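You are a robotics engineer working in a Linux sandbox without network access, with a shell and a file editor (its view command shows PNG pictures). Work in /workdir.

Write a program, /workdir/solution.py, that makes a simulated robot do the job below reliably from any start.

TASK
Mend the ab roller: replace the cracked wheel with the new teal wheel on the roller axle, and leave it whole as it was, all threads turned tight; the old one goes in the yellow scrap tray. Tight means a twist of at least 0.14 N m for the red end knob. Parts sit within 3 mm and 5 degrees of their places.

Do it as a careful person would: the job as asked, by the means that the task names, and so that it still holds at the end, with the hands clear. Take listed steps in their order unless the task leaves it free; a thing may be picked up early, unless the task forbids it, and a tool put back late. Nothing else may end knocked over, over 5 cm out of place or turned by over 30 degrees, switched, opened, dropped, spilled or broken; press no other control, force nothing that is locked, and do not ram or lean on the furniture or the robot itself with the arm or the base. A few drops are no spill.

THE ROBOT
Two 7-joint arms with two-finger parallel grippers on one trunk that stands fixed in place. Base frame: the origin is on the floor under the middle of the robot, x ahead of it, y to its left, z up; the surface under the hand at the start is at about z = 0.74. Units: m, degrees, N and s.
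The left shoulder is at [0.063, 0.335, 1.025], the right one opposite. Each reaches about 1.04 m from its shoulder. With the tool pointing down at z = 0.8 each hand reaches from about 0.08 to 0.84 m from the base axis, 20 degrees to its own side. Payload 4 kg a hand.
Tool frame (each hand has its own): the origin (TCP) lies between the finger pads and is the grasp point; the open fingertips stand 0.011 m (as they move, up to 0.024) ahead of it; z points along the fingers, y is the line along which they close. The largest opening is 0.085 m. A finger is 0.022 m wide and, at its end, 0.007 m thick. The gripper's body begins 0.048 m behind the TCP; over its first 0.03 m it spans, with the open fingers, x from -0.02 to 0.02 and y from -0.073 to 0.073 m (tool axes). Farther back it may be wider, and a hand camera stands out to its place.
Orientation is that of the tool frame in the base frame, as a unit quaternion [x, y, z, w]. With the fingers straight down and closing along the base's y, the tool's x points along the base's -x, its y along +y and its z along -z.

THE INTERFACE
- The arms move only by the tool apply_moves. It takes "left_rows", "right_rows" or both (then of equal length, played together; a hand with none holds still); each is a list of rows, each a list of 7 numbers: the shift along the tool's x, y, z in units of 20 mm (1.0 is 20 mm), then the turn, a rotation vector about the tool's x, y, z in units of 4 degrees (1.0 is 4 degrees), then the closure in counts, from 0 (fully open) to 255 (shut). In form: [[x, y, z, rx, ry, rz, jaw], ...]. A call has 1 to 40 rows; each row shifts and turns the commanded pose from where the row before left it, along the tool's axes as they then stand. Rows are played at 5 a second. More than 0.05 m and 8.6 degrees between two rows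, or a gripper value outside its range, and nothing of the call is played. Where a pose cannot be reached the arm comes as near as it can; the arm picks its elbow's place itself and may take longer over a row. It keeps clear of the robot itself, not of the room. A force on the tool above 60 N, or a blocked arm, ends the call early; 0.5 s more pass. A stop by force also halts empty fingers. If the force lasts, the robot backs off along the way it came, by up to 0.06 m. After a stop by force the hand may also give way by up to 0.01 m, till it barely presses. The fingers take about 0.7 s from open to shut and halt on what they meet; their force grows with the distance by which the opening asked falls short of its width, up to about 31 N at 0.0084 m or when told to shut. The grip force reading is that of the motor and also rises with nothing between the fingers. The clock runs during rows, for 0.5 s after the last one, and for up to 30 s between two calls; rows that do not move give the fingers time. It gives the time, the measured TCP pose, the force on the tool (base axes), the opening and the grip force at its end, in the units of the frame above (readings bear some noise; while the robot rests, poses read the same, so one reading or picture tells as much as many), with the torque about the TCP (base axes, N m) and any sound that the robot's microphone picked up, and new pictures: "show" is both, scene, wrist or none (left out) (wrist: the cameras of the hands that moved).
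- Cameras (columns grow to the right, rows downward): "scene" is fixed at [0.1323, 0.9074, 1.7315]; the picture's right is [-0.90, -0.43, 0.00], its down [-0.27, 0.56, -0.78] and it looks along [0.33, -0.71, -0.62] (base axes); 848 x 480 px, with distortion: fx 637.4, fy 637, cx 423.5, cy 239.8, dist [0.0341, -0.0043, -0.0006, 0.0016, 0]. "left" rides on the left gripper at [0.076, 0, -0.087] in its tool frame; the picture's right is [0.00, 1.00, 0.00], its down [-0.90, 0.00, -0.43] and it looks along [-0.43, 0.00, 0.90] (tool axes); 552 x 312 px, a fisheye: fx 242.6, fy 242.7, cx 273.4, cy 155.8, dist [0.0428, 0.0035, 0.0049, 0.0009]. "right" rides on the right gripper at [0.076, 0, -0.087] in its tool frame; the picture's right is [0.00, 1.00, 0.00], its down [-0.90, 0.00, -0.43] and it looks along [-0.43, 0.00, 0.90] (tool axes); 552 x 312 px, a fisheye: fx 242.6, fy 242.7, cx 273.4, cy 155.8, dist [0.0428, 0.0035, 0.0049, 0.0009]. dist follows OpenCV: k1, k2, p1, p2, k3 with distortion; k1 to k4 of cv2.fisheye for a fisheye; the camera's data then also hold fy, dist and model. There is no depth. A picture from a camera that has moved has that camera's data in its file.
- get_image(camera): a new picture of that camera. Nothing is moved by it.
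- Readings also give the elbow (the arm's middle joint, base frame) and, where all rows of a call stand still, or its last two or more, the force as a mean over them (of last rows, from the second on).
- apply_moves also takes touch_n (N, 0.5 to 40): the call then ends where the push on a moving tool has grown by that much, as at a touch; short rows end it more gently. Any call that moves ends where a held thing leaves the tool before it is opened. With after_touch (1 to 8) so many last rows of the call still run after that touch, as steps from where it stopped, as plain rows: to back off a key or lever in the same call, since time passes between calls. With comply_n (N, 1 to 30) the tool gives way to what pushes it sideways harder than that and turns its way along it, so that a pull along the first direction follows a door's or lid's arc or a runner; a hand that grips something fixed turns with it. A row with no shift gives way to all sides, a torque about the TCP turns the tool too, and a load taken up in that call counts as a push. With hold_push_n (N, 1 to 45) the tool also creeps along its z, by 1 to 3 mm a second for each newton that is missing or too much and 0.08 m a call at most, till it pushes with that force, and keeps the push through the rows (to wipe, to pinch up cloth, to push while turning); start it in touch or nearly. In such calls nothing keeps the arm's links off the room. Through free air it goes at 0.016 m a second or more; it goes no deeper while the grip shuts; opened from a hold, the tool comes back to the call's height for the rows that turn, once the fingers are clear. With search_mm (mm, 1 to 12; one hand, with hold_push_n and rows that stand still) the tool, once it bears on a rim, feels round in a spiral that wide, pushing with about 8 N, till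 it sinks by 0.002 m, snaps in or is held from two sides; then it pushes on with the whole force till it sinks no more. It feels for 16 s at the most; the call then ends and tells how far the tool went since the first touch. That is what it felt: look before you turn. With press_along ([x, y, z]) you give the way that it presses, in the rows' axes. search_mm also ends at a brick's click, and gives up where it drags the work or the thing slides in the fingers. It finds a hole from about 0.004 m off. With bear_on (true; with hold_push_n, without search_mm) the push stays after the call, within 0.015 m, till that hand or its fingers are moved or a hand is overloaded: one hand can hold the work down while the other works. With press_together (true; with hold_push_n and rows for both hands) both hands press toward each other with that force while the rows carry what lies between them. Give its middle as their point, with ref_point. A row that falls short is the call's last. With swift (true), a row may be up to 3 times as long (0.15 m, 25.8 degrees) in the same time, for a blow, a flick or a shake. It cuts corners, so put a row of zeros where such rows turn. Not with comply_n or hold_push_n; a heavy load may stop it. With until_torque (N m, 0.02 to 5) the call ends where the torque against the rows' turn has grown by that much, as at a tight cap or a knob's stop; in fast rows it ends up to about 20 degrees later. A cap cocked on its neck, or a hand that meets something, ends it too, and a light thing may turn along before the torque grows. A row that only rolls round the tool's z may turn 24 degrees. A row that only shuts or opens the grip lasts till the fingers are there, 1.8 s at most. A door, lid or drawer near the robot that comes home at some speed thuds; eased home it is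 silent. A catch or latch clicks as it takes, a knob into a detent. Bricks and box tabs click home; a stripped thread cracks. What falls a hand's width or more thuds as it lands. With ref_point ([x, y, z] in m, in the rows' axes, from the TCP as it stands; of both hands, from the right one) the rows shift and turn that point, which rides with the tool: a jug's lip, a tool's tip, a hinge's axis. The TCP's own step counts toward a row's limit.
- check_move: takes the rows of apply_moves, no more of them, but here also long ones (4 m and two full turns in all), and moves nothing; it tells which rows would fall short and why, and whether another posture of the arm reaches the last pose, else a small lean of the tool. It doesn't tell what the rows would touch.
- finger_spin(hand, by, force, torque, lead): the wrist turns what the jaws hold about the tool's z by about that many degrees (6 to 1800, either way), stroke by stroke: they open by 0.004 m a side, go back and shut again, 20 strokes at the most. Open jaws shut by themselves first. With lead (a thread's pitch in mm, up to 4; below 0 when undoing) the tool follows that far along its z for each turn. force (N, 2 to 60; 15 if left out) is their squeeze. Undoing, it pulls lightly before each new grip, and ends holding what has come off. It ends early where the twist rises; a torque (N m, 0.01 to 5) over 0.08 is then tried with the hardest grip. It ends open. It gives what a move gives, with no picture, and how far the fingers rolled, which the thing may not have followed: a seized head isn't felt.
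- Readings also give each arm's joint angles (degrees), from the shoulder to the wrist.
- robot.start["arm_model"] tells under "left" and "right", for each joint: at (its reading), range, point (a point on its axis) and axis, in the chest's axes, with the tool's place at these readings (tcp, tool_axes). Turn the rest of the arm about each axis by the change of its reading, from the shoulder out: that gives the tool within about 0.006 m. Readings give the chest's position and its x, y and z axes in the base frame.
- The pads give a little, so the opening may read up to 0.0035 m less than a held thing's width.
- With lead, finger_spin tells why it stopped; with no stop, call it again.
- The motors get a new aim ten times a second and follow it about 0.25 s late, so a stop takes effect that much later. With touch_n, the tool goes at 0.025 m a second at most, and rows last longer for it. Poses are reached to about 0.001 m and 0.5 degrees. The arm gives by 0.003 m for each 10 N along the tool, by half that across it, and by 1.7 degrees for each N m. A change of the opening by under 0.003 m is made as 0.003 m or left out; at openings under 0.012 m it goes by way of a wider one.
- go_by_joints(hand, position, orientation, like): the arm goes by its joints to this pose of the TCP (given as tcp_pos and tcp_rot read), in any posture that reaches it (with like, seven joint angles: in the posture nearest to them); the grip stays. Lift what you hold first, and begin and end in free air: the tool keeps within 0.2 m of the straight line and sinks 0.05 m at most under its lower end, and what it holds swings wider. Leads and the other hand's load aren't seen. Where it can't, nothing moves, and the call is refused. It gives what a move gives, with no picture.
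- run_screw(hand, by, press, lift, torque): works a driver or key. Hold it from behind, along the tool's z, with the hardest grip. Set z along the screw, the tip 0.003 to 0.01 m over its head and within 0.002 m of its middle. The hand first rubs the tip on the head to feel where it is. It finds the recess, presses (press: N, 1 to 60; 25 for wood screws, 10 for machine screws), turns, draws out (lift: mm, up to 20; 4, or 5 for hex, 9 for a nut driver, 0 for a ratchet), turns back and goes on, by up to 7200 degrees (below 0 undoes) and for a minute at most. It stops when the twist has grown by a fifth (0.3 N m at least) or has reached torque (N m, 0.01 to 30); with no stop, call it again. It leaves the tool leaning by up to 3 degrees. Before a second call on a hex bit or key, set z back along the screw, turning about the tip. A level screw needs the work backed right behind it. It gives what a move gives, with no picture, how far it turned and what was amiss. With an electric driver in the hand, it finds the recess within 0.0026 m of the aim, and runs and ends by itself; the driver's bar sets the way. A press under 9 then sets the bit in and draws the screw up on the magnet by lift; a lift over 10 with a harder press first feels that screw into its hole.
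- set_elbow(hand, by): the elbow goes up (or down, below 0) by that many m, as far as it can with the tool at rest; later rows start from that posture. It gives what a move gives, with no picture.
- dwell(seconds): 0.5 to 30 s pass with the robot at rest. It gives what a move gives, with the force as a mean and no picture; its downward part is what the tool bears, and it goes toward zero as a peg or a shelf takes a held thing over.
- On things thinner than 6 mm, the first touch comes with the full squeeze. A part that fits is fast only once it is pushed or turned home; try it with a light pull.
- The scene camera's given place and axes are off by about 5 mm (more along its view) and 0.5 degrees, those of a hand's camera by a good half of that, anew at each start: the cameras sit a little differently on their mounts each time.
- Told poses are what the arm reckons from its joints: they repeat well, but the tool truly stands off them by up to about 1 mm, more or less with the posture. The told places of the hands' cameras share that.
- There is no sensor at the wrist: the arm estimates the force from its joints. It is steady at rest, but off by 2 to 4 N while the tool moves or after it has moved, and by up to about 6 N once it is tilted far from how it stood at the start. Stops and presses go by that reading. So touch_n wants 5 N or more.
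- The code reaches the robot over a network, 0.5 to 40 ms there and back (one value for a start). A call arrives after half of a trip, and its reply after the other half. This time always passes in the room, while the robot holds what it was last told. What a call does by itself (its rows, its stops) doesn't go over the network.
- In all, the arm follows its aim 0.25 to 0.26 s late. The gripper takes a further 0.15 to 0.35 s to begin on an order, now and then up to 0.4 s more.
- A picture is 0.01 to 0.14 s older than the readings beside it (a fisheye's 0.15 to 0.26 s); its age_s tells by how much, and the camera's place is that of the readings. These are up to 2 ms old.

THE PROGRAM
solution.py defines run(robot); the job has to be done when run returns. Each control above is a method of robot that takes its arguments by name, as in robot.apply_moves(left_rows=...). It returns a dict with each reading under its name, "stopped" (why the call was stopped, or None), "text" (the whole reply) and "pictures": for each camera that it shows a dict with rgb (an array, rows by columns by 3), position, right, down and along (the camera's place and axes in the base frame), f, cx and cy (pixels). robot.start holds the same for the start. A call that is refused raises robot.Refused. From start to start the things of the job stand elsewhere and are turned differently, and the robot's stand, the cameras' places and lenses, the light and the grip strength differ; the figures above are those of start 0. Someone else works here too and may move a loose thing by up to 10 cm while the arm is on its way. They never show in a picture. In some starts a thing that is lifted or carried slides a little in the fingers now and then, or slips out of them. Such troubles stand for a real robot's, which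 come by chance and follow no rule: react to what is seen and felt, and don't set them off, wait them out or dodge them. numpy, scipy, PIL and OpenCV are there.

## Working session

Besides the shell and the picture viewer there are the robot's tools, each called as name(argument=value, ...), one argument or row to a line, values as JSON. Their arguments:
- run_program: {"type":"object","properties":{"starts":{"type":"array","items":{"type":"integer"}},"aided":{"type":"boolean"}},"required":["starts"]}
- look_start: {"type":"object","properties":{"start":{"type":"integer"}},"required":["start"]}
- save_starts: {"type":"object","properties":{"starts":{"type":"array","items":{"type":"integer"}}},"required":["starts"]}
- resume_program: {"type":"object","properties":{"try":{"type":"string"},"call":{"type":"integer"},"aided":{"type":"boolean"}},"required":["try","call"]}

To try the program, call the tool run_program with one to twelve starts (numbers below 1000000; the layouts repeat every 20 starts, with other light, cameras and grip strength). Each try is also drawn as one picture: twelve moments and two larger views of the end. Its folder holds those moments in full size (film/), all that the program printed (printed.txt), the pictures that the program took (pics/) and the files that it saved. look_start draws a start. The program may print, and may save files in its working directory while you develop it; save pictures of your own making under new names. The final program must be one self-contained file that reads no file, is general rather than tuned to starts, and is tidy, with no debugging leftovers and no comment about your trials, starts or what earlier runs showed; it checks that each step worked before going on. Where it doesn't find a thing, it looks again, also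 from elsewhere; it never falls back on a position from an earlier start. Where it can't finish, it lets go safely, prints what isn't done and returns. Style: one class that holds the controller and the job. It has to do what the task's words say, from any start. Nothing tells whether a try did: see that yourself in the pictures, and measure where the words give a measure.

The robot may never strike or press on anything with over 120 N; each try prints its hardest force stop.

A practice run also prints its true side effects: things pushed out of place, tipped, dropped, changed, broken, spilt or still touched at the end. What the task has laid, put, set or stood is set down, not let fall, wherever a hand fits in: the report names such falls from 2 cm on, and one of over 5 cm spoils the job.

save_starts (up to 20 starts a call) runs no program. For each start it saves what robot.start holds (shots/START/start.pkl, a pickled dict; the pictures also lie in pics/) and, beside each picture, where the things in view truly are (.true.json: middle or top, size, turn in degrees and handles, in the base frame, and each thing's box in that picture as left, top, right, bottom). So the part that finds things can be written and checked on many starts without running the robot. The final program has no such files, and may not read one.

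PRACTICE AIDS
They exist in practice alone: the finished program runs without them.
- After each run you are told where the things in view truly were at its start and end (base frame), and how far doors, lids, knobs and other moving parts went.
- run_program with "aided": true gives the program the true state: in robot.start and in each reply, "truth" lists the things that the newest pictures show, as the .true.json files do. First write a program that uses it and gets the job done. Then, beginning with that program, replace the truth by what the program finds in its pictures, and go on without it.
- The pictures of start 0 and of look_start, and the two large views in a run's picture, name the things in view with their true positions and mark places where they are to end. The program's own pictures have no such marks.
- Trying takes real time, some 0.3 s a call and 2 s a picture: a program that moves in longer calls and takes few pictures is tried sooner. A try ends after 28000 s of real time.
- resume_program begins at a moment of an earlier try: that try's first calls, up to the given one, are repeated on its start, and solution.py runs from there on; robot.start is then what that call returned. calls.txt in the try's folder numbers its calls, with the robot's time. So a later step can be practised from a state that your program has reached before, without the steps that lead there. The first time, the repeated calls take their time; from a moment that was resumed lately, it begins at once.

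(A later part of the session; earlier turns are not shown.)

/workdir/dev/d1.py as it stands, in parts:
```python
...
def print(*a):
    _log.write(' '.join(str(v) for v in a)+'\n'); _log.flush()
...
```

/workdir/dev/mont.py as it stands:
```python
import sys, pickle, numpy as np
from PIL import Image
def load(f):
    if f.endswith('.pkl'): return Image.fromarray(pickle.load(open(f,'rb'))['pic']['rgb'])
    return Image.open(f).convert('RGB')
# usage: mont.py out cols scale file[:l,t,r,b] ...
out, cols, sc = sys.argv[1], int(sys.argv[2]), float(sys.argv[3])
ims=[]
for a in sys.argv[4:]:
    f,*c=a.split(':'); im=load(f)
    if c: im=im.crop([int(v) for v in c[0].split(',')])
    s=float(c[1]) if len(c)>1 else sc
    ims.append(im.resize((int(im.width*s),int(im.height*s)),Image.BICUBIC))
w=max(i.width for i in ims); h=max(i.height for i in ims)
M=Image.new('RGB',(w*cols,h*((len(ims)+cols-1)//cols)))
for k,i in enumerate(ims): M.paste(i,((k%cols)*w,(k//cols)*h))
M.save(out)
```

```bash
cd /workdir; for s in 0 1 2 3 4 5 7 8 9 11 12 13; do echo "== $s"; grep -E "RETRY|MOVED|!!|TIGHT|LOST|Error|lost" runs/011_start$s/log.txt | cut -c1-260; done; python3 - <<'E'
import re, numpy as np
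for s in (0,1,2,3,4,5,7,8,9,11,12,13):
    last=None
    for l in open(f'/workdir/runs/011_start{s}/log.txt'):
        m=re.match(r'LOOK (\d+) (\S+) (\w+) (.*) w (\S+) (\[.*?\]) tilt (\S+) yaw (\S+) intool (\[.*?\])',l)
        if m and m[3] in ('gripped','off','lowered','lifted','above','before'):
            v=np.array(eval(m[9]))
            if m[3] not in ('gripped','before') and last is not None and last[0]==m[4] and (np.linalg.norm((v-last[1])[[0,2]])>2 or float(m[7])>2): print(s,m[1],m[2],m[3],m[4],m[5],'tilt',m[7],last[1],v)
            last=(m[4],v)
E
```

```text
== 0
RETRY black grip 1.0143
TIGHT 2170 (0.08, 0.08) (-0.16, 0.25)
== 1
RETRY black grip 1.0149
TIGHT 2170 (0.17, -0.21) (-0.15, -0.01)
== 2
RETRY black grip 1.0151
RETRY black grip 1.0148
TIGHT 2205 (0.07, 0.33) (-0.12, 0.51)
== 3
RETRY orange spacer 1.0167000000000002
MOVED LATE white collar [0.001 0.053 0.   ]
RETRY black grip 1.0146000000000002
TIGHT 2170 (0.38, -0.32) (-0.01, -0.13)
== 4
LOST new teal wheel
LOOK 20 67.3 lost new teal wheel w 0.0 [0.517, 0.204, 0.765] tilt 0 yaw -171.0 intool [20.4, -7.4, 43.9] axle [0.49, -0.12, 0.894] -90.0
LOOK 21 68.4 lost new teal wheel w 0.0852 [0.517, 0.204, 0.765] tilt 0 yaw -171.0 intool [-190.7, -67.0, 600.6] axle [0.49, -0.12, 0.894] -90.0
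LOOK 22 69.5 lost new teal wheel w 0.0852 [0.517, 0.204, 0.765] tilt 0 yaw -171.0 intool [-190.7, -67.0, 600.6] axle [0.49, -0.12, 0.894] -90.0
    print('LOST', name); s.call('dwell', seconds=2); s.peek(); s.look('left', 'lost '+name); s.look('right', 'lost '+name); s.look('right', 'lost '+name); raise RuntimeError('lost')
RuntimeError: lost
== 5
RETRY black grip 1.0140000000000002
TIGHT 2205 (-0.27, -0.96) (-0.36, -0.82)
== 7
RETRY black grip 1.0152
RETRY black grip 1.0155
TIGHT 2205 (0.25, -0.63) (-0.02, -0.41)
== 8
RETRY black grip 1.0145000000000002
TIGHT 2170 (0.45, -0.4) (0.09, -0.12)
== 9
MOVED LATE white collar [-0.02  -0.066  0.   ]
RETRY black grip 1.0144
TIGHT 2240 (0.28, -0.47) (0.02, -0.26)
== 11
  !! 402.0 apply_moves stopped in row 7 (right hand): the force on the tool passed its limit at 80 N (the readings are from after the stop); the commanded pose is now the measured one {}
  !! 589.4 apply_moves None {'heard': 'thud'}
  !! 633.9 apply_moves None {'heard': 'thud'}
  !! 647.5 apply_moves None {'heard': 'thud'}
== 12
RETRY black grip 1.0153
RETRY black grip 1.0152
TIGHT 2275 (0.33, -0.66) (0.07, -0.37)
== 13
MOVED LATE orange spacer [ 0.086 -0.018  0.   ]
RETRY black grip 1.0152999999999999
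LOST red end knob
LOOK 96 609.9 lost red end knob w 0.0648 [0.329, -0.13, 0.757] tilt 0 yaw 90.0 intool [11.9, -120.8, 430.3] axle [0.491, -0.069, 0.894] -88.0
LOOK 97 610.9 lost red end knob w 0.0 [0.329, -0.13, 0.757] tilt 0 yaw 90.0 intool [-1.7, 1.6, 41.4] axle [0.491, -0.069, 0.894] -88.0
LOOK 98 611.9 lost red end knob w 0.0 [0.329, -0.13, 0.757] tilt 0 yaw 90.0 intool [-1.7, 1.6, 41.4] axle [0.491, -0.069, 0.894] -88.0
    print('LOST', name); s.call('dwell', seconds=2); s.peek(); s.look('left', 'lost '+name); s.look('right', 'lost '+name); s.look('right', 'lost '+name); raise RuntimeError('lost')
RuntimeError: lost
3 82 564.0 above white collar 0.04 tilt 2 [ 8.   0.1 19.7] [13.6 -0.5 23. ]
4 19 63.6 lowered new teal wheel 0.0087 tilt 0 [14.8  0.4 28.6] [20.4 -7.4 43.9]
7 40 325.4 lowered upper teal wheel 0.0422 tilt 1 [15.3 -0.8 28. ] [17.2 -0.3 29.8]
8 64 467.3 above orange spacer 0.036 tilt 2 [ 6.8  0.  20. ] [ 8.8 -0.7 19.3]
11 49 397.3 off cracked wheel 0.016 tilt 0 [15.1 -0.3 27.6] [29.2 -0.6 44. ]
11 51 403.0 lowered cracked wheel 0.016 tilt 2 [29.2 -0.6 44. ] [23.5  0.3 36.4]
11 85 580.7 above black grip 0.0242 tilt 2 [16.8 -0.3 31.9] [18.7 -0.4 32.8]
11 93 638.4 above red end knob 0.0324 tilt 0 [ 0.7 -0.9 16.5] [-0.4 -0.4  9.8]
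```

```bash
cd /workdir; f(){ grep -A$3 -m1 "^LOOK $2 " runs/011_start$1/log.txt | sed -E 's/ J \[[^]]*\]//; s/ \(right hand.*//; s/ \(left hand.*//' | cut -c1-190; echo; }; f 4 18 4; f 11 47 16; f 13 92 9; f 3 81 8; ls runs/011_start11/*.pkl | sed -n '47,51p'; python3 dev/mont.py /tmp/m.png 3 1.0 runs/011_start11/04[89]*.pkl runs/011_start11/050*.pkl runs/011_start4/01[89]*.pkl runs/011_start3/08[12]*.pkl runs/011_start13/09[45]*.pkl
```

```text
LOOK 18 61.2 lifted new teal wheel w 0.0432 [0.414, 0.104, 0.785] tilt 0 yaw -171.0 intool [14.8, 0.4, 28.6] axle [0.49, -0.12, 0.894] -90.0
  go l [0.5247, 0.2182, 0.8112] err [0.1, 0.6, -0.1] 0.1 F [-0.6, 1.3, -2.7] 
LOOK 19 63.6 lowered new teal wheel w 0.0087 [0.517, 0.204, 0.765] tilt 0 yaw -171.0 intool [20.4, -7.4, 43.9] axle [0.49, -0.12, 0.894] -90.0
LOST new teal wheel
LOOK 20 67.3 lost new teal wheel w 0.0 [0.517, 0.204, 0.765] tilt 0 yaw -171.0 intool [20.4, -7.4, 43.9] axle [0.49, -0.12, 0.894] -90.0

LOOK 47 381.0 onaxle cracked wheel w 0.0651 [0.59, -0.07, 0.861] tilt 0 yaw -88.0 intool [10.3, 0.2, 112.0] axle [0.59, -0.07, 0.894] -88.0
  go r [0.59, -0.0769, 0.9041] err [0.2, -0.0, 0.5] 0.2 F [-1.1, -1.3, -1.6] 
  go r [0.59, -0.0769, 0.8921] err [-0.1, -0.3, -0.4] 0.2 F [-0.5, 1.0, -0.5] 
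  jaw r 0 0.0421 31.5 [-1.4, 1.1, -0.8]
LOOK 48 387.1 gripped cracked wheel w 0.0421 [0.59, -0.07, 0.861] tilt 0 yaw -88.0 intool [15.1, -0.3, 27.6] axle [0.59, -0.07, 0.894] -88.0
  go r [0.59, -0.0769, 0.9931] err [-0.3, -0.6, -80.1] 0.3 F [-1.3, 0.4, -1.5] STOP stopped in row 5
  go r [0.59, -0.0769, 1.0941] err [-0.5, 1.1, -0.6] 0.4 F [-1.4, 1.5, -5.8] 
LOOK 49 397.3 off cracked wheel w 0.016 [0.59, -0.068, 1.041] tilt 0 yaw -90.0 intool [29.2, -0.6, 44.0] axle [0.59, -0.068, 1.074] -88.0
LOOK 50 398.3 tray w 0.0644 axle [0.59, -0.068, 1.074] -88.0
  go r [0.6, -0.2919, 1.0933] err [-0.1, 0.8, -1.2] 0.4 F [0.7, 2.3, -6.3] 
  !! 402.0 apply_moves stopped in row 7
  go r [0.6, -0.2919, 0.8151] err [3.9, 1.7, 87.4] 2.6 F [-0.6, 0.3, 1.3] STOP stopped in row 7
LOOK 51 403.0 lowered cracked wheel w 0.016 [0.604, -0.282, 0.86] tilt 2 yaw -89.0 intool [23.5, 0.3, 36.4] axle [0.604, -0.281, 0.893] -86.0
  go r [0.6, -0.2919, 0.7921] err [4.2, 1.1, 110.3] 2.8 F [-0.5, 0.6, -1.3] STOP stopped in row 3
  jaw r 0.065 0.0647 0.1 [-1.0, -0.5, -0.8]
  go r [0.6, -0.3269, 0.8651] err [-0.5, -1.5, 4.6] 0.2 F [-1.0, 0.1, 9.0] 
LOOK 52 407.7 parked cracked wheel w 0.0651 [0.601, -0.3, 0.861] tilt 8 yaw -89.0 intool [-15.3, -1.4, 25.3] axle [0.6, -0.304, 0.893] -86.0

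LOOK 92 597.9 hover red end knob w 0.0648 [0.329, -0.13, 0.757] tilt 0 yaw 90.0 intool [1.1, 0.7, 66.5] axle [0.491, -0.069, 0.894] -88.0
  go r [0.329, -0.13, 0.7875] err [0.8, 0.5, 20.3] 0.7 F [0.0, 0.5, 0.8] 
  go r [0.329, -0.13, 0.7875] err [1.0, -0.9, 17.5] 0.7 F [0.3, -0.2, 1.3] 
  go r [0.329, -0.13, 0.7875] err [1.4, -1.3, 14.8] 0.7 F [0.2, 0.7, 1.2] 
LOOK 93 601.1 near red end knob w 0.0648 [0.329, -0.13, 0.757] tilt 0 yaw 90.0 intool [-0.9, 1.2, 45.4] axle [0.491, -0.069, 0.894] -88.0
  go r [0.329, -0.13, 0.7735] err [2.4, -1.6, 25.5] 1.2 F [-0.5, -1.1, 0.7] 
LOOK 94 603.0 before red end knob w 0.0648 [0.329, -0.13, 0.757] tilt 0 yaw 90.0 intool [-1.3, 1.8, 42.3] axle [0.491, -0.069, 0.894] -88.0
  jaw r 0 0.0 26.3 [-0.4, -1.2, 0.7]
  go r [0.329, -0.13, 0.7935] err [2.4, -2.1, 4.7] 1.2 F [-0.4, -0.4, 0.9] 
LOOK 95 606.3 lifted red end knob w 0.0 [0.329, -0.13, 0.757] tilt 0 yaw 90.0 intool [-1.7, 1.7, 41.4] axle [0.491, -0.069, 0.894] -88.0

LOOK 81 556.0 lifted white collar w 0.04 [0.391, -0.127, 0.774] tilt 0 yaw -89.0 intool [8.0, 0.1, 19.7] axle [0.54, 0.08, 0.894] -89.0
  go r [0.3911, -0.1342, 1.072] err [-1.2, -0.4, 0.1] 0.3 F [-0.6, -0.3, 0.8] 
  go r [0.5401, 0.0728, 1.072] err [-0.8, -1.6, 1.3] 0.2 F [-1.4, -0.5, 1.7] 
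  go r [0.5401, 0.0728, 1.072] err [-0.1, -0.8, 0.1] 0.2 F [-1.1, -0.1, 1.5] 
  go r [0.5401, 0.0728, 1.072] err [-0.7, -0.1, 0.3] 0.2 F [-0.8, -0.5, 1.8] 
LOOK 82 564.0 above white collar w 0.04 [0.54, 0.078, 1.046] tilt 2 yaw -90.0 intool [13.6, -0.5, 23.0] axle [0.54, 0.08, 0.894] -89.0
LOOK 83 565.1 watch white collar w 0.0644 [0.54, 0.078, 1.046] tilt 2 yaw -90.0 intool [-138.7, 40.3, 176.6] axle [0.54, 0.08, 0.894] -89.0
  go r [0.5394, 0.0747, 1.0322] err [-0.6, 0.4, -1.1] 0.2 F [1.3, -1.0, 1.8] 
  go r [0.5394, 0.0747, 0.9682] err [-1.0, -0.6, -0.7] 0.5 F [0.9, 0.3, 1.3] 

runs/011_start11/047_onaxle_cracked_wheel.pkl
runs/011_start11/048_gripped_cracked_wheel.pkl
runs/011_start11/049_off_cracked_wheel.pkl
runs/011_start11/050_tray.pkl
runs/011_start11/051_lowered_cracked_wheel.pkl
```

View /tmp/m.png

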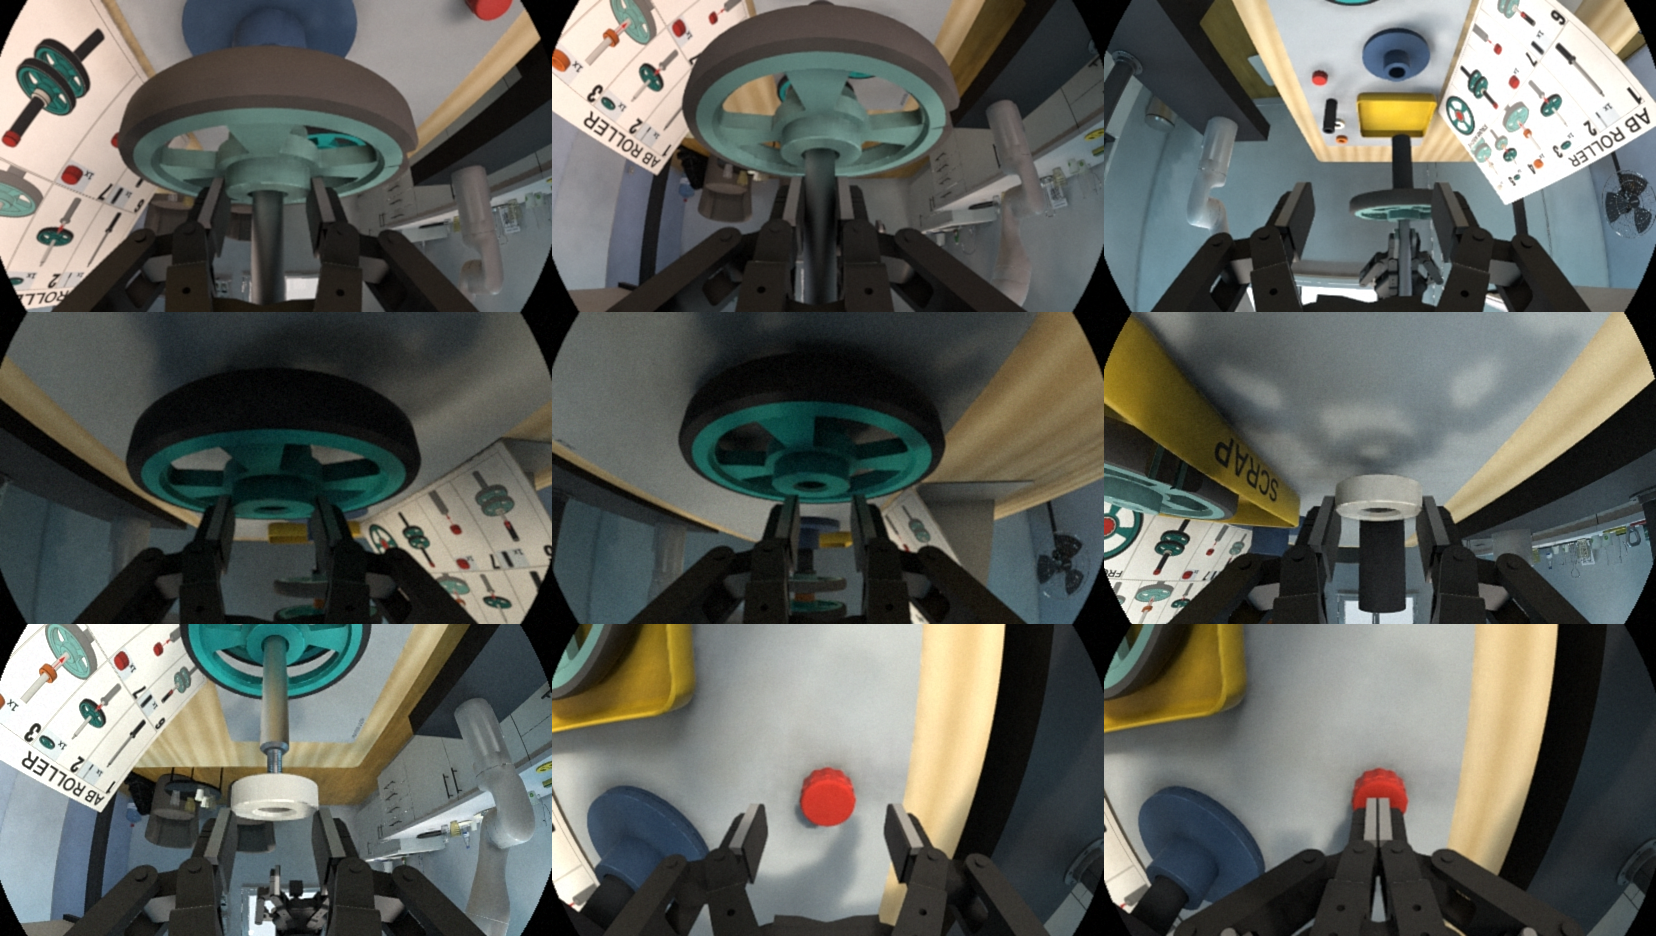

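```bash
cd /workdir; grep -m1 "0.9931" runs/011_start11/log.txt | cut -c1-330; grep -B2 -A3 -m1 "^LOOK 92" runs/011_start13/log.txt | grep -o "J \[.*\]"; grep -A4 -m1 "^LOOK 31\|lowered red" runs/011_start13/log.txt | cut -c1-170| head -4; python3 - <<'E'
import pickle, glob, re, numpy as np
for s in (2,9):
    prev=None
    for f in sorted(glob.glob(f'/workdir/runs/011_start{s}/*.pkl')):
        d=pickle.load(open(f,'rb')); t=[t for t in d['truth'] if t['name']=='leaflet']
        if t and t[0]['centre']!=prev: print(s,f.split('/')[-1],t[0]); prev=t[0]['centre']
for s in (0,1,2,3,5,7,8,9,12):
    L=open(f'/workdir/runs/011_start{s}/log.txt').read()
    out=[]
    for tag in ('atknob','off red end knob','entered','tight'):
        m=re.search(r'LOOK \d+ \S+ '+tag+r' w \S+ (\[.*?\]) tilt (\S+) yaw (\S+) .*axle \[.*\] (\S+)',L); out.append((eval(m[1])[2],float(m[3])-float(m[4]),float(m[4])))
    print(s,[(a,b%360,c) for a,b,c in out], re.findall(r'jaw l 0\.02\S+ \S+ (\S+)',L), re.findall(r'jaw l 0 0.029\S* (\S+)',L))
E
```

```text
  go r [0.59, -0.0769, 0.9931] err [-0.3, -0.6, -80.1] 0.3 F [-1.3, 0.4, -1.5] J [16.0, 43.0, 19.0, 86.0, -62.0, 68.0, -59.0] STOP stopped in row 5 (right hand): the held thing left the tool; the commanded pose is now the measured one
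J [142.0, -18.0, 87.0, 98.0, 18.0, 84.0, -147.0]
J [174.0, -36.0, 125.0, 126.0, 47.0, 41.0, -172.0]
J [175.0, -39.0, 127.0, 127.0, 51.0, 40.0, -175.0]
J [175.0, -39.0, 127.0, 127.0, 52.0, 39.0, -175.0]
J [176.0, -40.0, 128.0, 127.0, 52.0, 39.0, -176.0]
LOOK 25 221.2 lowered red end knob w 0.0327 [0.329, -0.13, 0.793] tilt 1 yaw 90.0 intool [-0.9, 0.3, 13.0] axle [0.491, -0.07, 0.894] -88.0
  go r [0.3295, -0.1299, 0.7809] err [-0.1, -1.0, 25.2] 0.5 F [0.3, 0.8, 0.2] J [176.0, -39.0, 127.0, 127.0, 52.0, 40.0, -175.0] 
  jaw r 0.065 0.0648 0.1 [0.3, 0.8, 0.5]
  go r [0.3295, -0.1299, 0.8539] err [-0.2, -0.9, -0.3] 0.3 F [1.5, -0.5, 0.3] J [169.0, -34.0, 118.0, 125.0, 43.0, 46.0, -169.0] 
2 003_cal.pkl {'name': 'leaflet', 'centre': [0.767, 0.03, 0.873], 'size': [0.42, 0.193, 0.265], 'yaw': -90.0, 'tilt': 0, 'foot_top_z': [0.74, 1.005]}
9 001_survey.pkl {'name': 'leaflet', 'centre': [0.717, 0.032, 0.873], 'size': [0.42, 0.193, 0.265], 'yaw': -90.0, 'tilt': 0, 'foot_top_z': [0.74, 1.005]}
0 [(1.033, 0.0, -90.0), (1.054, 25.0, -37.0), (1.04, 26.0, -38.0), (1.033, 22.0, -47.0)] ['19.0'] ['31.2', '30.3']
1 [(1.033, 0.0, -90.0), (1.051, 75.0, -87.0), (1.04, 75.0, -87.0), (1.033, 74.0, -99.0)] ['23.3'] ['37.8', '37.4']
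2 [(1.033, 0.0, -90.0), (1.053, 78.0, -89.0), (1.04, 79.0, -89.0), (1.033, 78.0, -105.0)] ['32.1'] ['32.1', '31.7']
3 [(1.033, 0.0, -90.0), (1.053, 78.0, -89.0), (1.04, 78.0, -89.0), (1.033, 77.0, -102.0)] ['19.7'] ['38.1', '37.4']
5 [(1.033, 0.0, -90.0), (1.051, 79.0, -89.0), (1.04, 79.0, -89.0), (1.033, 78.0, -103.0)] ['32.5'] ['33.1', '32.8']
7 [(1.033, 0.0, -90.0), (1.053, 77.0, -88.0), (1.04, 77.0, -88.0), (1.033, 76.0, -134.0)] ['20.4'] ['38.5', '39.2']
8 [(1.033, 0.0, -90.0), (1.051, 77.0, -88.0), (1.04, 77.0, -88.0), (1.033, 77.0, -101.0)] ['22.9'] ['36.6', '37.0']
9 [(1.033, 0.0, -90.0), (1.052, 76.0, -88.0), (1.04, 76.0, -88.0), (1.033, 75.0, -168.0)] ['21.6'] ['41.4', '41.0']
12 [(1.033, 0.0, -90.0), (1.052, 78.0, -89.0), (1.04, 78.0, -89.0), (1.033, 77.0, 158.0)] ['17.4'] ['28.7', '29.0']
```

```bash
cd /workdir; for s in 13 7; do awk '/^LOOK/{if(t!="")print t, j; t=$2" "$4" "$5" "$6} /^  go r/{match($0,/J \[[^]]*\]/); j=substr($0,RSTART,RLENGTH)}' runs/011_start$s/log.txt | sed 's/\.0//g' | awk '{k=substr($0,index($0,"J")); if(k!=p)print; p=k}' | head -22; done; grep -A12 -m1 " hold w" runs/011_start0/log.txt | cut -c1-200; grep -A14 -m1 "atknob" runs/011_start13/log.txt | grep -o "J \[.*\]"
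```

```text
1 survey w 0852 J [162, -32, 99, 67, 33, 105, 127]
2 survey w 0852 J [124, -29, 81, 80, 29, 103, 143]
8 rest w 0852 J [172, -37, 105, 70, 36, 98, 122]
11 cal w 0852 J [129, -40, 98, 93, 1, 62, -112]
12 cal w 0852 J [132, -48, 106, 104, 6, 46, -107]
13 cal w 0852 J [107, -43, 93, 94, 2, 75, -100]
21 hold w 0555 J [176, -42, 103, 66, 42, 100, -170]
22 overknob w 0525 J [174, -44, 104, 73, 42, 93, -172]
23 atknob w 0525 J [174, -55, 81, 70, 59, 108, 98]
24 off red end J [176, -39, 127, 127, 52, 40, -175]
25 lowered red end J [169, -34, 118, 125, 43, 46, -169]
26 parked red end J [130, -54, 81, 94, 24, 64, -133]
27 onaxle black grip J [138, -56, 89, 100, 29, 52, -137]
28 gripped black grip J [138, -49, 81, 88, 22, 66, -138]
29 off black grip J [107, -74, 96, 135, 52, 40, -133]
30 lowered black grip J [100, -72, 86, 131, 41, 52, -126]
31 parked black grip J [130, -58, 87, 101, 28, 56, -131]
32 onaxle white collar J [139, -59, 95, 106, 33, 43, -136]
33 gripped white collar J [138, -52, 85, 94, 24, 58, -136]
34 off white collar J [94, -88, 96, 127, 56, 59, -118]
35 lowered white collar J [90, -83, 89, 122, 46, 67, -113]
36 parked white collar J [110, -59, 75, 94, 21, 79, -121]
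1 survey w 0853 J [58, 21, 52, 67, -16, 100, 169]
2 survey w 0853 J [4, 6, -0, 79, 0, 95, 175]
8 rest w 0853 J [24, 23, -10, 68, 4, 89, 147]
11 cal w 0853 J [44, 32, 73, 93, -66, 103, -57]
12 cal w 0853 J [40, 40, 67, 105, -71, 95, -41]
13 cal w 0853 J [18, 25, 61, 94, -52, 106, -43]
21 hold w 0558 J [65, 39, 74, 66, -37, 99, -113]
22 overknob w 0524 J [67, 40, 74, 73, -38, 93, -111]
23 atknob w 0524 J [1, 40, -65, 66, 35, 94, 113]
24 off red end J [67, 33, 43, 127, -41, 34, -83]
25 lowered red end J [74, 27, 50, 124, -32, 42, -92]
26 parked red end J [37, 26, 58, 94, -60, 93, -60]
27 onaxle black grip J [42, 30, 54, 100, -66, 83, -58]
28 gripped black grip J [45, 23, 58, 88, -60, 92, -73]
29 off black grip J [15, 44, 54, 135, -66, 79, 2]
30 lowered black grip J [13, 36, 59, 131, -56, 82, -5]
31 parked black grip J [37, 32, 59, 101, -65, 90, -50]
32 onaxle white collar J [42, 37, 56, 105, -73, 83, -48]
33 gripped white collar J [46, 27, 60, 94, -64, 89, -65]
34 off white collar J [-4, 55, 49, 126, -63, 80, 13]
35 lowered white collar J [-6, 48, 54, 122, -54, 85, 8]
36 parked white collar J [18, 25, 60, 94, -51, 105, -43]
LOOK 21 89.2 hold w 0.0555 axle [0.59, 0.03, 0.894] -90.0
  go l [0.5629, 0.131, 0.8262] err [-0.0, -1.6, 0.3] 0.1 F [-4.3, -1.6, 1.4] J [-20.0, 71.0, -10.0, 102.0, 94.0, -76.0, -7.0] 
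  go l [0.5629, 0.131, 0.8262] err [0.3, -0.4, 0.1] 0.2 F [-4.4, -1.2, 1.1] J [-20.0, 71.0, -10.0, 102.0, 94.0, -76.0, -7.0] 
  go l [0.5874, 0.0396, 0.8179] err [-0.2, -1.1, -0.2] 0.2 F [-4.0, -0.9, 0.8] J [-11.0, 74.0, -14.0, 99.0, 84.0, -70.0, -7.0] 
  jaw l 0 0.0295 31.2 [-3.8, -1.0, 0.7]
  go r [0.59, 0.03, 1.086] err [0.0, -0.3, 0.4] 0.3 F [-2.2, -2.4, 1.3] J [39.0, 54.0, 38.0, 14.0, -34.0, 112.0, -139.0] 
LOOK 22 99.5 overknob w 0.0524 axle [0.59, 0.03, 0.894] -90.0
  go r [0.59, 0.03, 1.046] err [0.3, 0.6, 0.1] 0.0 F [-2.2, -0.9, 2.5] J [41.0, 54.0, 39.0, 24.0, -32.0, 107.0, -136.0] 
  go r [0.59, 0.03, 1.046] err [0.8, -0.4, -0.1] 0.0 F [-2.7, -1.0, 2.2] J [41.0, 54.0, 39.0, 24.0, -32.0, 107.0, -136.0] 
  go r [0.59, 0.03, 1.046] err [0.6, -0.3, 0.1] 0.0 F [-2.8, -1.0, 2.2] J [41.0, 54.0, 39.0, 24.0, -32.0, 107.0, -136.0] 
LOOK 23 104.2 atknob w 0.0524 [0.59, 0.03, 1.033] tilt 0 yaw -90.0 intool [-0.0, 0.8, 13.0] axle [0.59, 0.03, 0.894] -90.0
  jaw r 0 0.0341 31.0 [-3.0, -1.5, 2.0]
  jaw r 0.046 0.0459 0.1 [-1.6, -1.2, 0.9]
J [175.0, -40.0, 112.0, 73.0, 36.0, 90.0, -167.0]
J [176.0, -40.0, 113.0, 72.0, 36.0, 90.0, -167.0]
J [175.0, -40.0, 112.0, 72.0, 36.0, 90.0, -167.0]
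J [176.0, -40.0, 112.0, 72.0, 36.0, 91.0, -168.0]
```

```bash
cd /workdir; python3 - <<'E'
import pickle, numpy as np
from scipy.spatial.transform import Rotation as R
for s in range(20):
    st=pickle.load(open(f'shots/{s}/start.pkl','rb')); o=[]
    for h in ('left','right'):
        p=st['pictures'][h]; r=R.from_quat(st[h+'_tcp_rot']).as_matrix()
        o+= [np.round(st[h+'_joint angles']).astype(int).tolist(), np.round(st[h+'_tcp_pos'],2).tolist()]
    print(s,*o, p['model'][0], p['f'], np.round(r.T@(p['position']-st[h+'_tcp_pos']),3))
E
S="0 1 2 3 5 7 8 9 11 12 13"; A=""; for s in $S; do A="$A $(ls runs/011_start$s/*hover_white*.pkl | head -1):176,20,376,170"; done; A="$A $(ls runs/010_start6/*hover_white*.pkl):176,20,376,170";  for s in $S; do A="$A $(ls runs/011_start$s/*above_white*.pkl | head -1):176,80,376,230"; done; A="$A $(ls runs/010_start6/*above_white*.pkl):176,80,376,230"; python3 dev/mont.py /tmp/m.png 6 1.5 $A
```

```text
0 [33, 4, 0, 76, 0, 99, 148] [0.35, 0.15, 1.19] [36, 10, -1, 70, 0, 101, 143] [0.36, -0.1, 1.19] f 242.6 [ 0.077 -0.001 -0.086]
1 [38, 13, -3, 64, 1, 103, 140] [0.37, 0.07, 1.19] [27, -1, -1, 81, 0, 100, 152] [0.33, -0.19, 1.19] f 242.6 [ 0.076  0.001 -0.086]
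2 [34, 0, 7, 72, 0, 108, 152] [0.33, 0.19, 1.23] [36, 11, -2, 63, 0, 106, 142] [0.36, -0.09, 1.21] f 242.6 [ 0.077 -0.001 -0.086]
3 [82, -11, 45, 80, 8, 107, 145] [0.3, 0.23, 1.22] [35, 9, -2, 73, 0, 99, 143] [0.36, -0.11, 1.18] f 242.6 [ 0.076 -0.001 -0.086]
4 [34, 11, -5, 71, 1, 98, 141] [0.36, 0.09, 1.18] [89, -9, 53, 79, 7, 106, 145] [0.31, -0.21, 1.22] f 242.6 [ 0.074  0.    -0.083]
5 [-20, 15, -54, 81, 12, 90, 147] [0.42, 0.2, 1.12] [18, 2, -13, 81, 0, 97, 149] [0.34, -0.16, 1.17] f 242.6 [ 0.077 -0.001 -0.086]
6 [32, 3, 2, 72, 0, 105, 150] [0.34, 0.16, 1.22] [-22, 17, -59, 80, 15, 90, 144] [0.42, -0.19, 1.12] f 242.6 [ 0.076 -0.001 -0.086]
7 [32, 10, -6, 77, 1, 94, 142] [0.36, 0.1, 1.15] [91, -10, 53, 77, 8, 109, 144] [0.31, -0.22, 1.23] f 242.6 [ 0.076 -0.001 -0.086]
8 [6, 14, -24, 78, 6, 89, 150] [0.43, 0.16, 1.12] [-23, 17, -59, 81, 14, 90, 145] [0.42, -0.2, 1.12] f 242.6 [ 0.076  0.001 -0.086]
9 [-42, 24, -86, 85, 24, 93, 137] [0.4, 0.23, 1.12] [33, 7, -2, 69, 0, 103, 145] [0.35, -0.13, 1.21] f 242.6 [ 0.076  0.001 -0.086]
10 [12, 7, -25, 80, 3, 93, 143] [0.35, 0.13, 1.15] [34, 9, -4, 78, 1, 94, 142] [0.36, -0.1, 1.15] f 242.6 [ 0.078 -0.    -0.085]
11 [31, 8, -6, 76, 1, 96, 144] [0.36, 0.12, 1.17] [29, 1, 0, 80, 0, 100, 150] [0.33, -0.17, 1.19] f 242.6 [ 0.075 -0.    -0.086]
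12 [16, 21, -23, 68, 8, 92, 142] [0.45, 0.1, 1.12] [31, 1, 1, 79, 0, 100, 150] [0.34, -0.17, 1.19] f 242.6 [ 0.076 -0.001 -0.086]
13 [38, 13, -1, 63, 0, 104, 141] [0.37, 0.08, 1.2] [118, -27, 70, 87, 26, 101, 135] [0.37, -0.27, 1.16] f 242.6 [ 0.076 -0.    -0.086]
14 [33, 11, -7, 74, 1, 95, 141] [0.37, 0.09, 1.16] [74, -7, 41, 80, 5, 105, 149] [0.31, -0.21, 1.21] f 242.6 [ 0.076 -0.001 -0.086]
15 [15, 20, -24, 69, 8, 92, 143] [0.45, 0.1, 1.12] [33, 1, 4, 74, 0, 105, 151] [0.33, -0.18, 1.22] f 242.6 [ 0.076  0.001 -0.086]
16 [23, 7, -13, 76, 2, 97, 143] [0.36, 0.12, 1.17] [-19, 12, -49, 74, 9, 98, 152] [0.41, -0.21, 1.17] f 242.6 [ 0.077  0.001 -0.086]
17 [28, 6, -5, 70, 0, 105, 146] [0.35, 0.14, 1.21] [11, 6, -26, 80, 3, 94, 143] [0.35, -0.14, 1.16] f 242.6 [ 0.077  0.    -0.086]
18 [33, 11, -6, 65, 1, 104, 142] [0.36, 0.1, 1.21] [-42, 11, -69, 76, 10, 100, 155] [0.39, -0.25, 1.18] f 242.6 [ 0.076 -0.001 -0.086]
19 [-5, 16, -40, 78, 10, 90, 146] [0.43, 0.17, 1.12] [29, 2, -1, 73, 0, 105, 150] [0.34, -0.17, 1.22] f 242.6 [ 0.076  0.001 -0.086]
```

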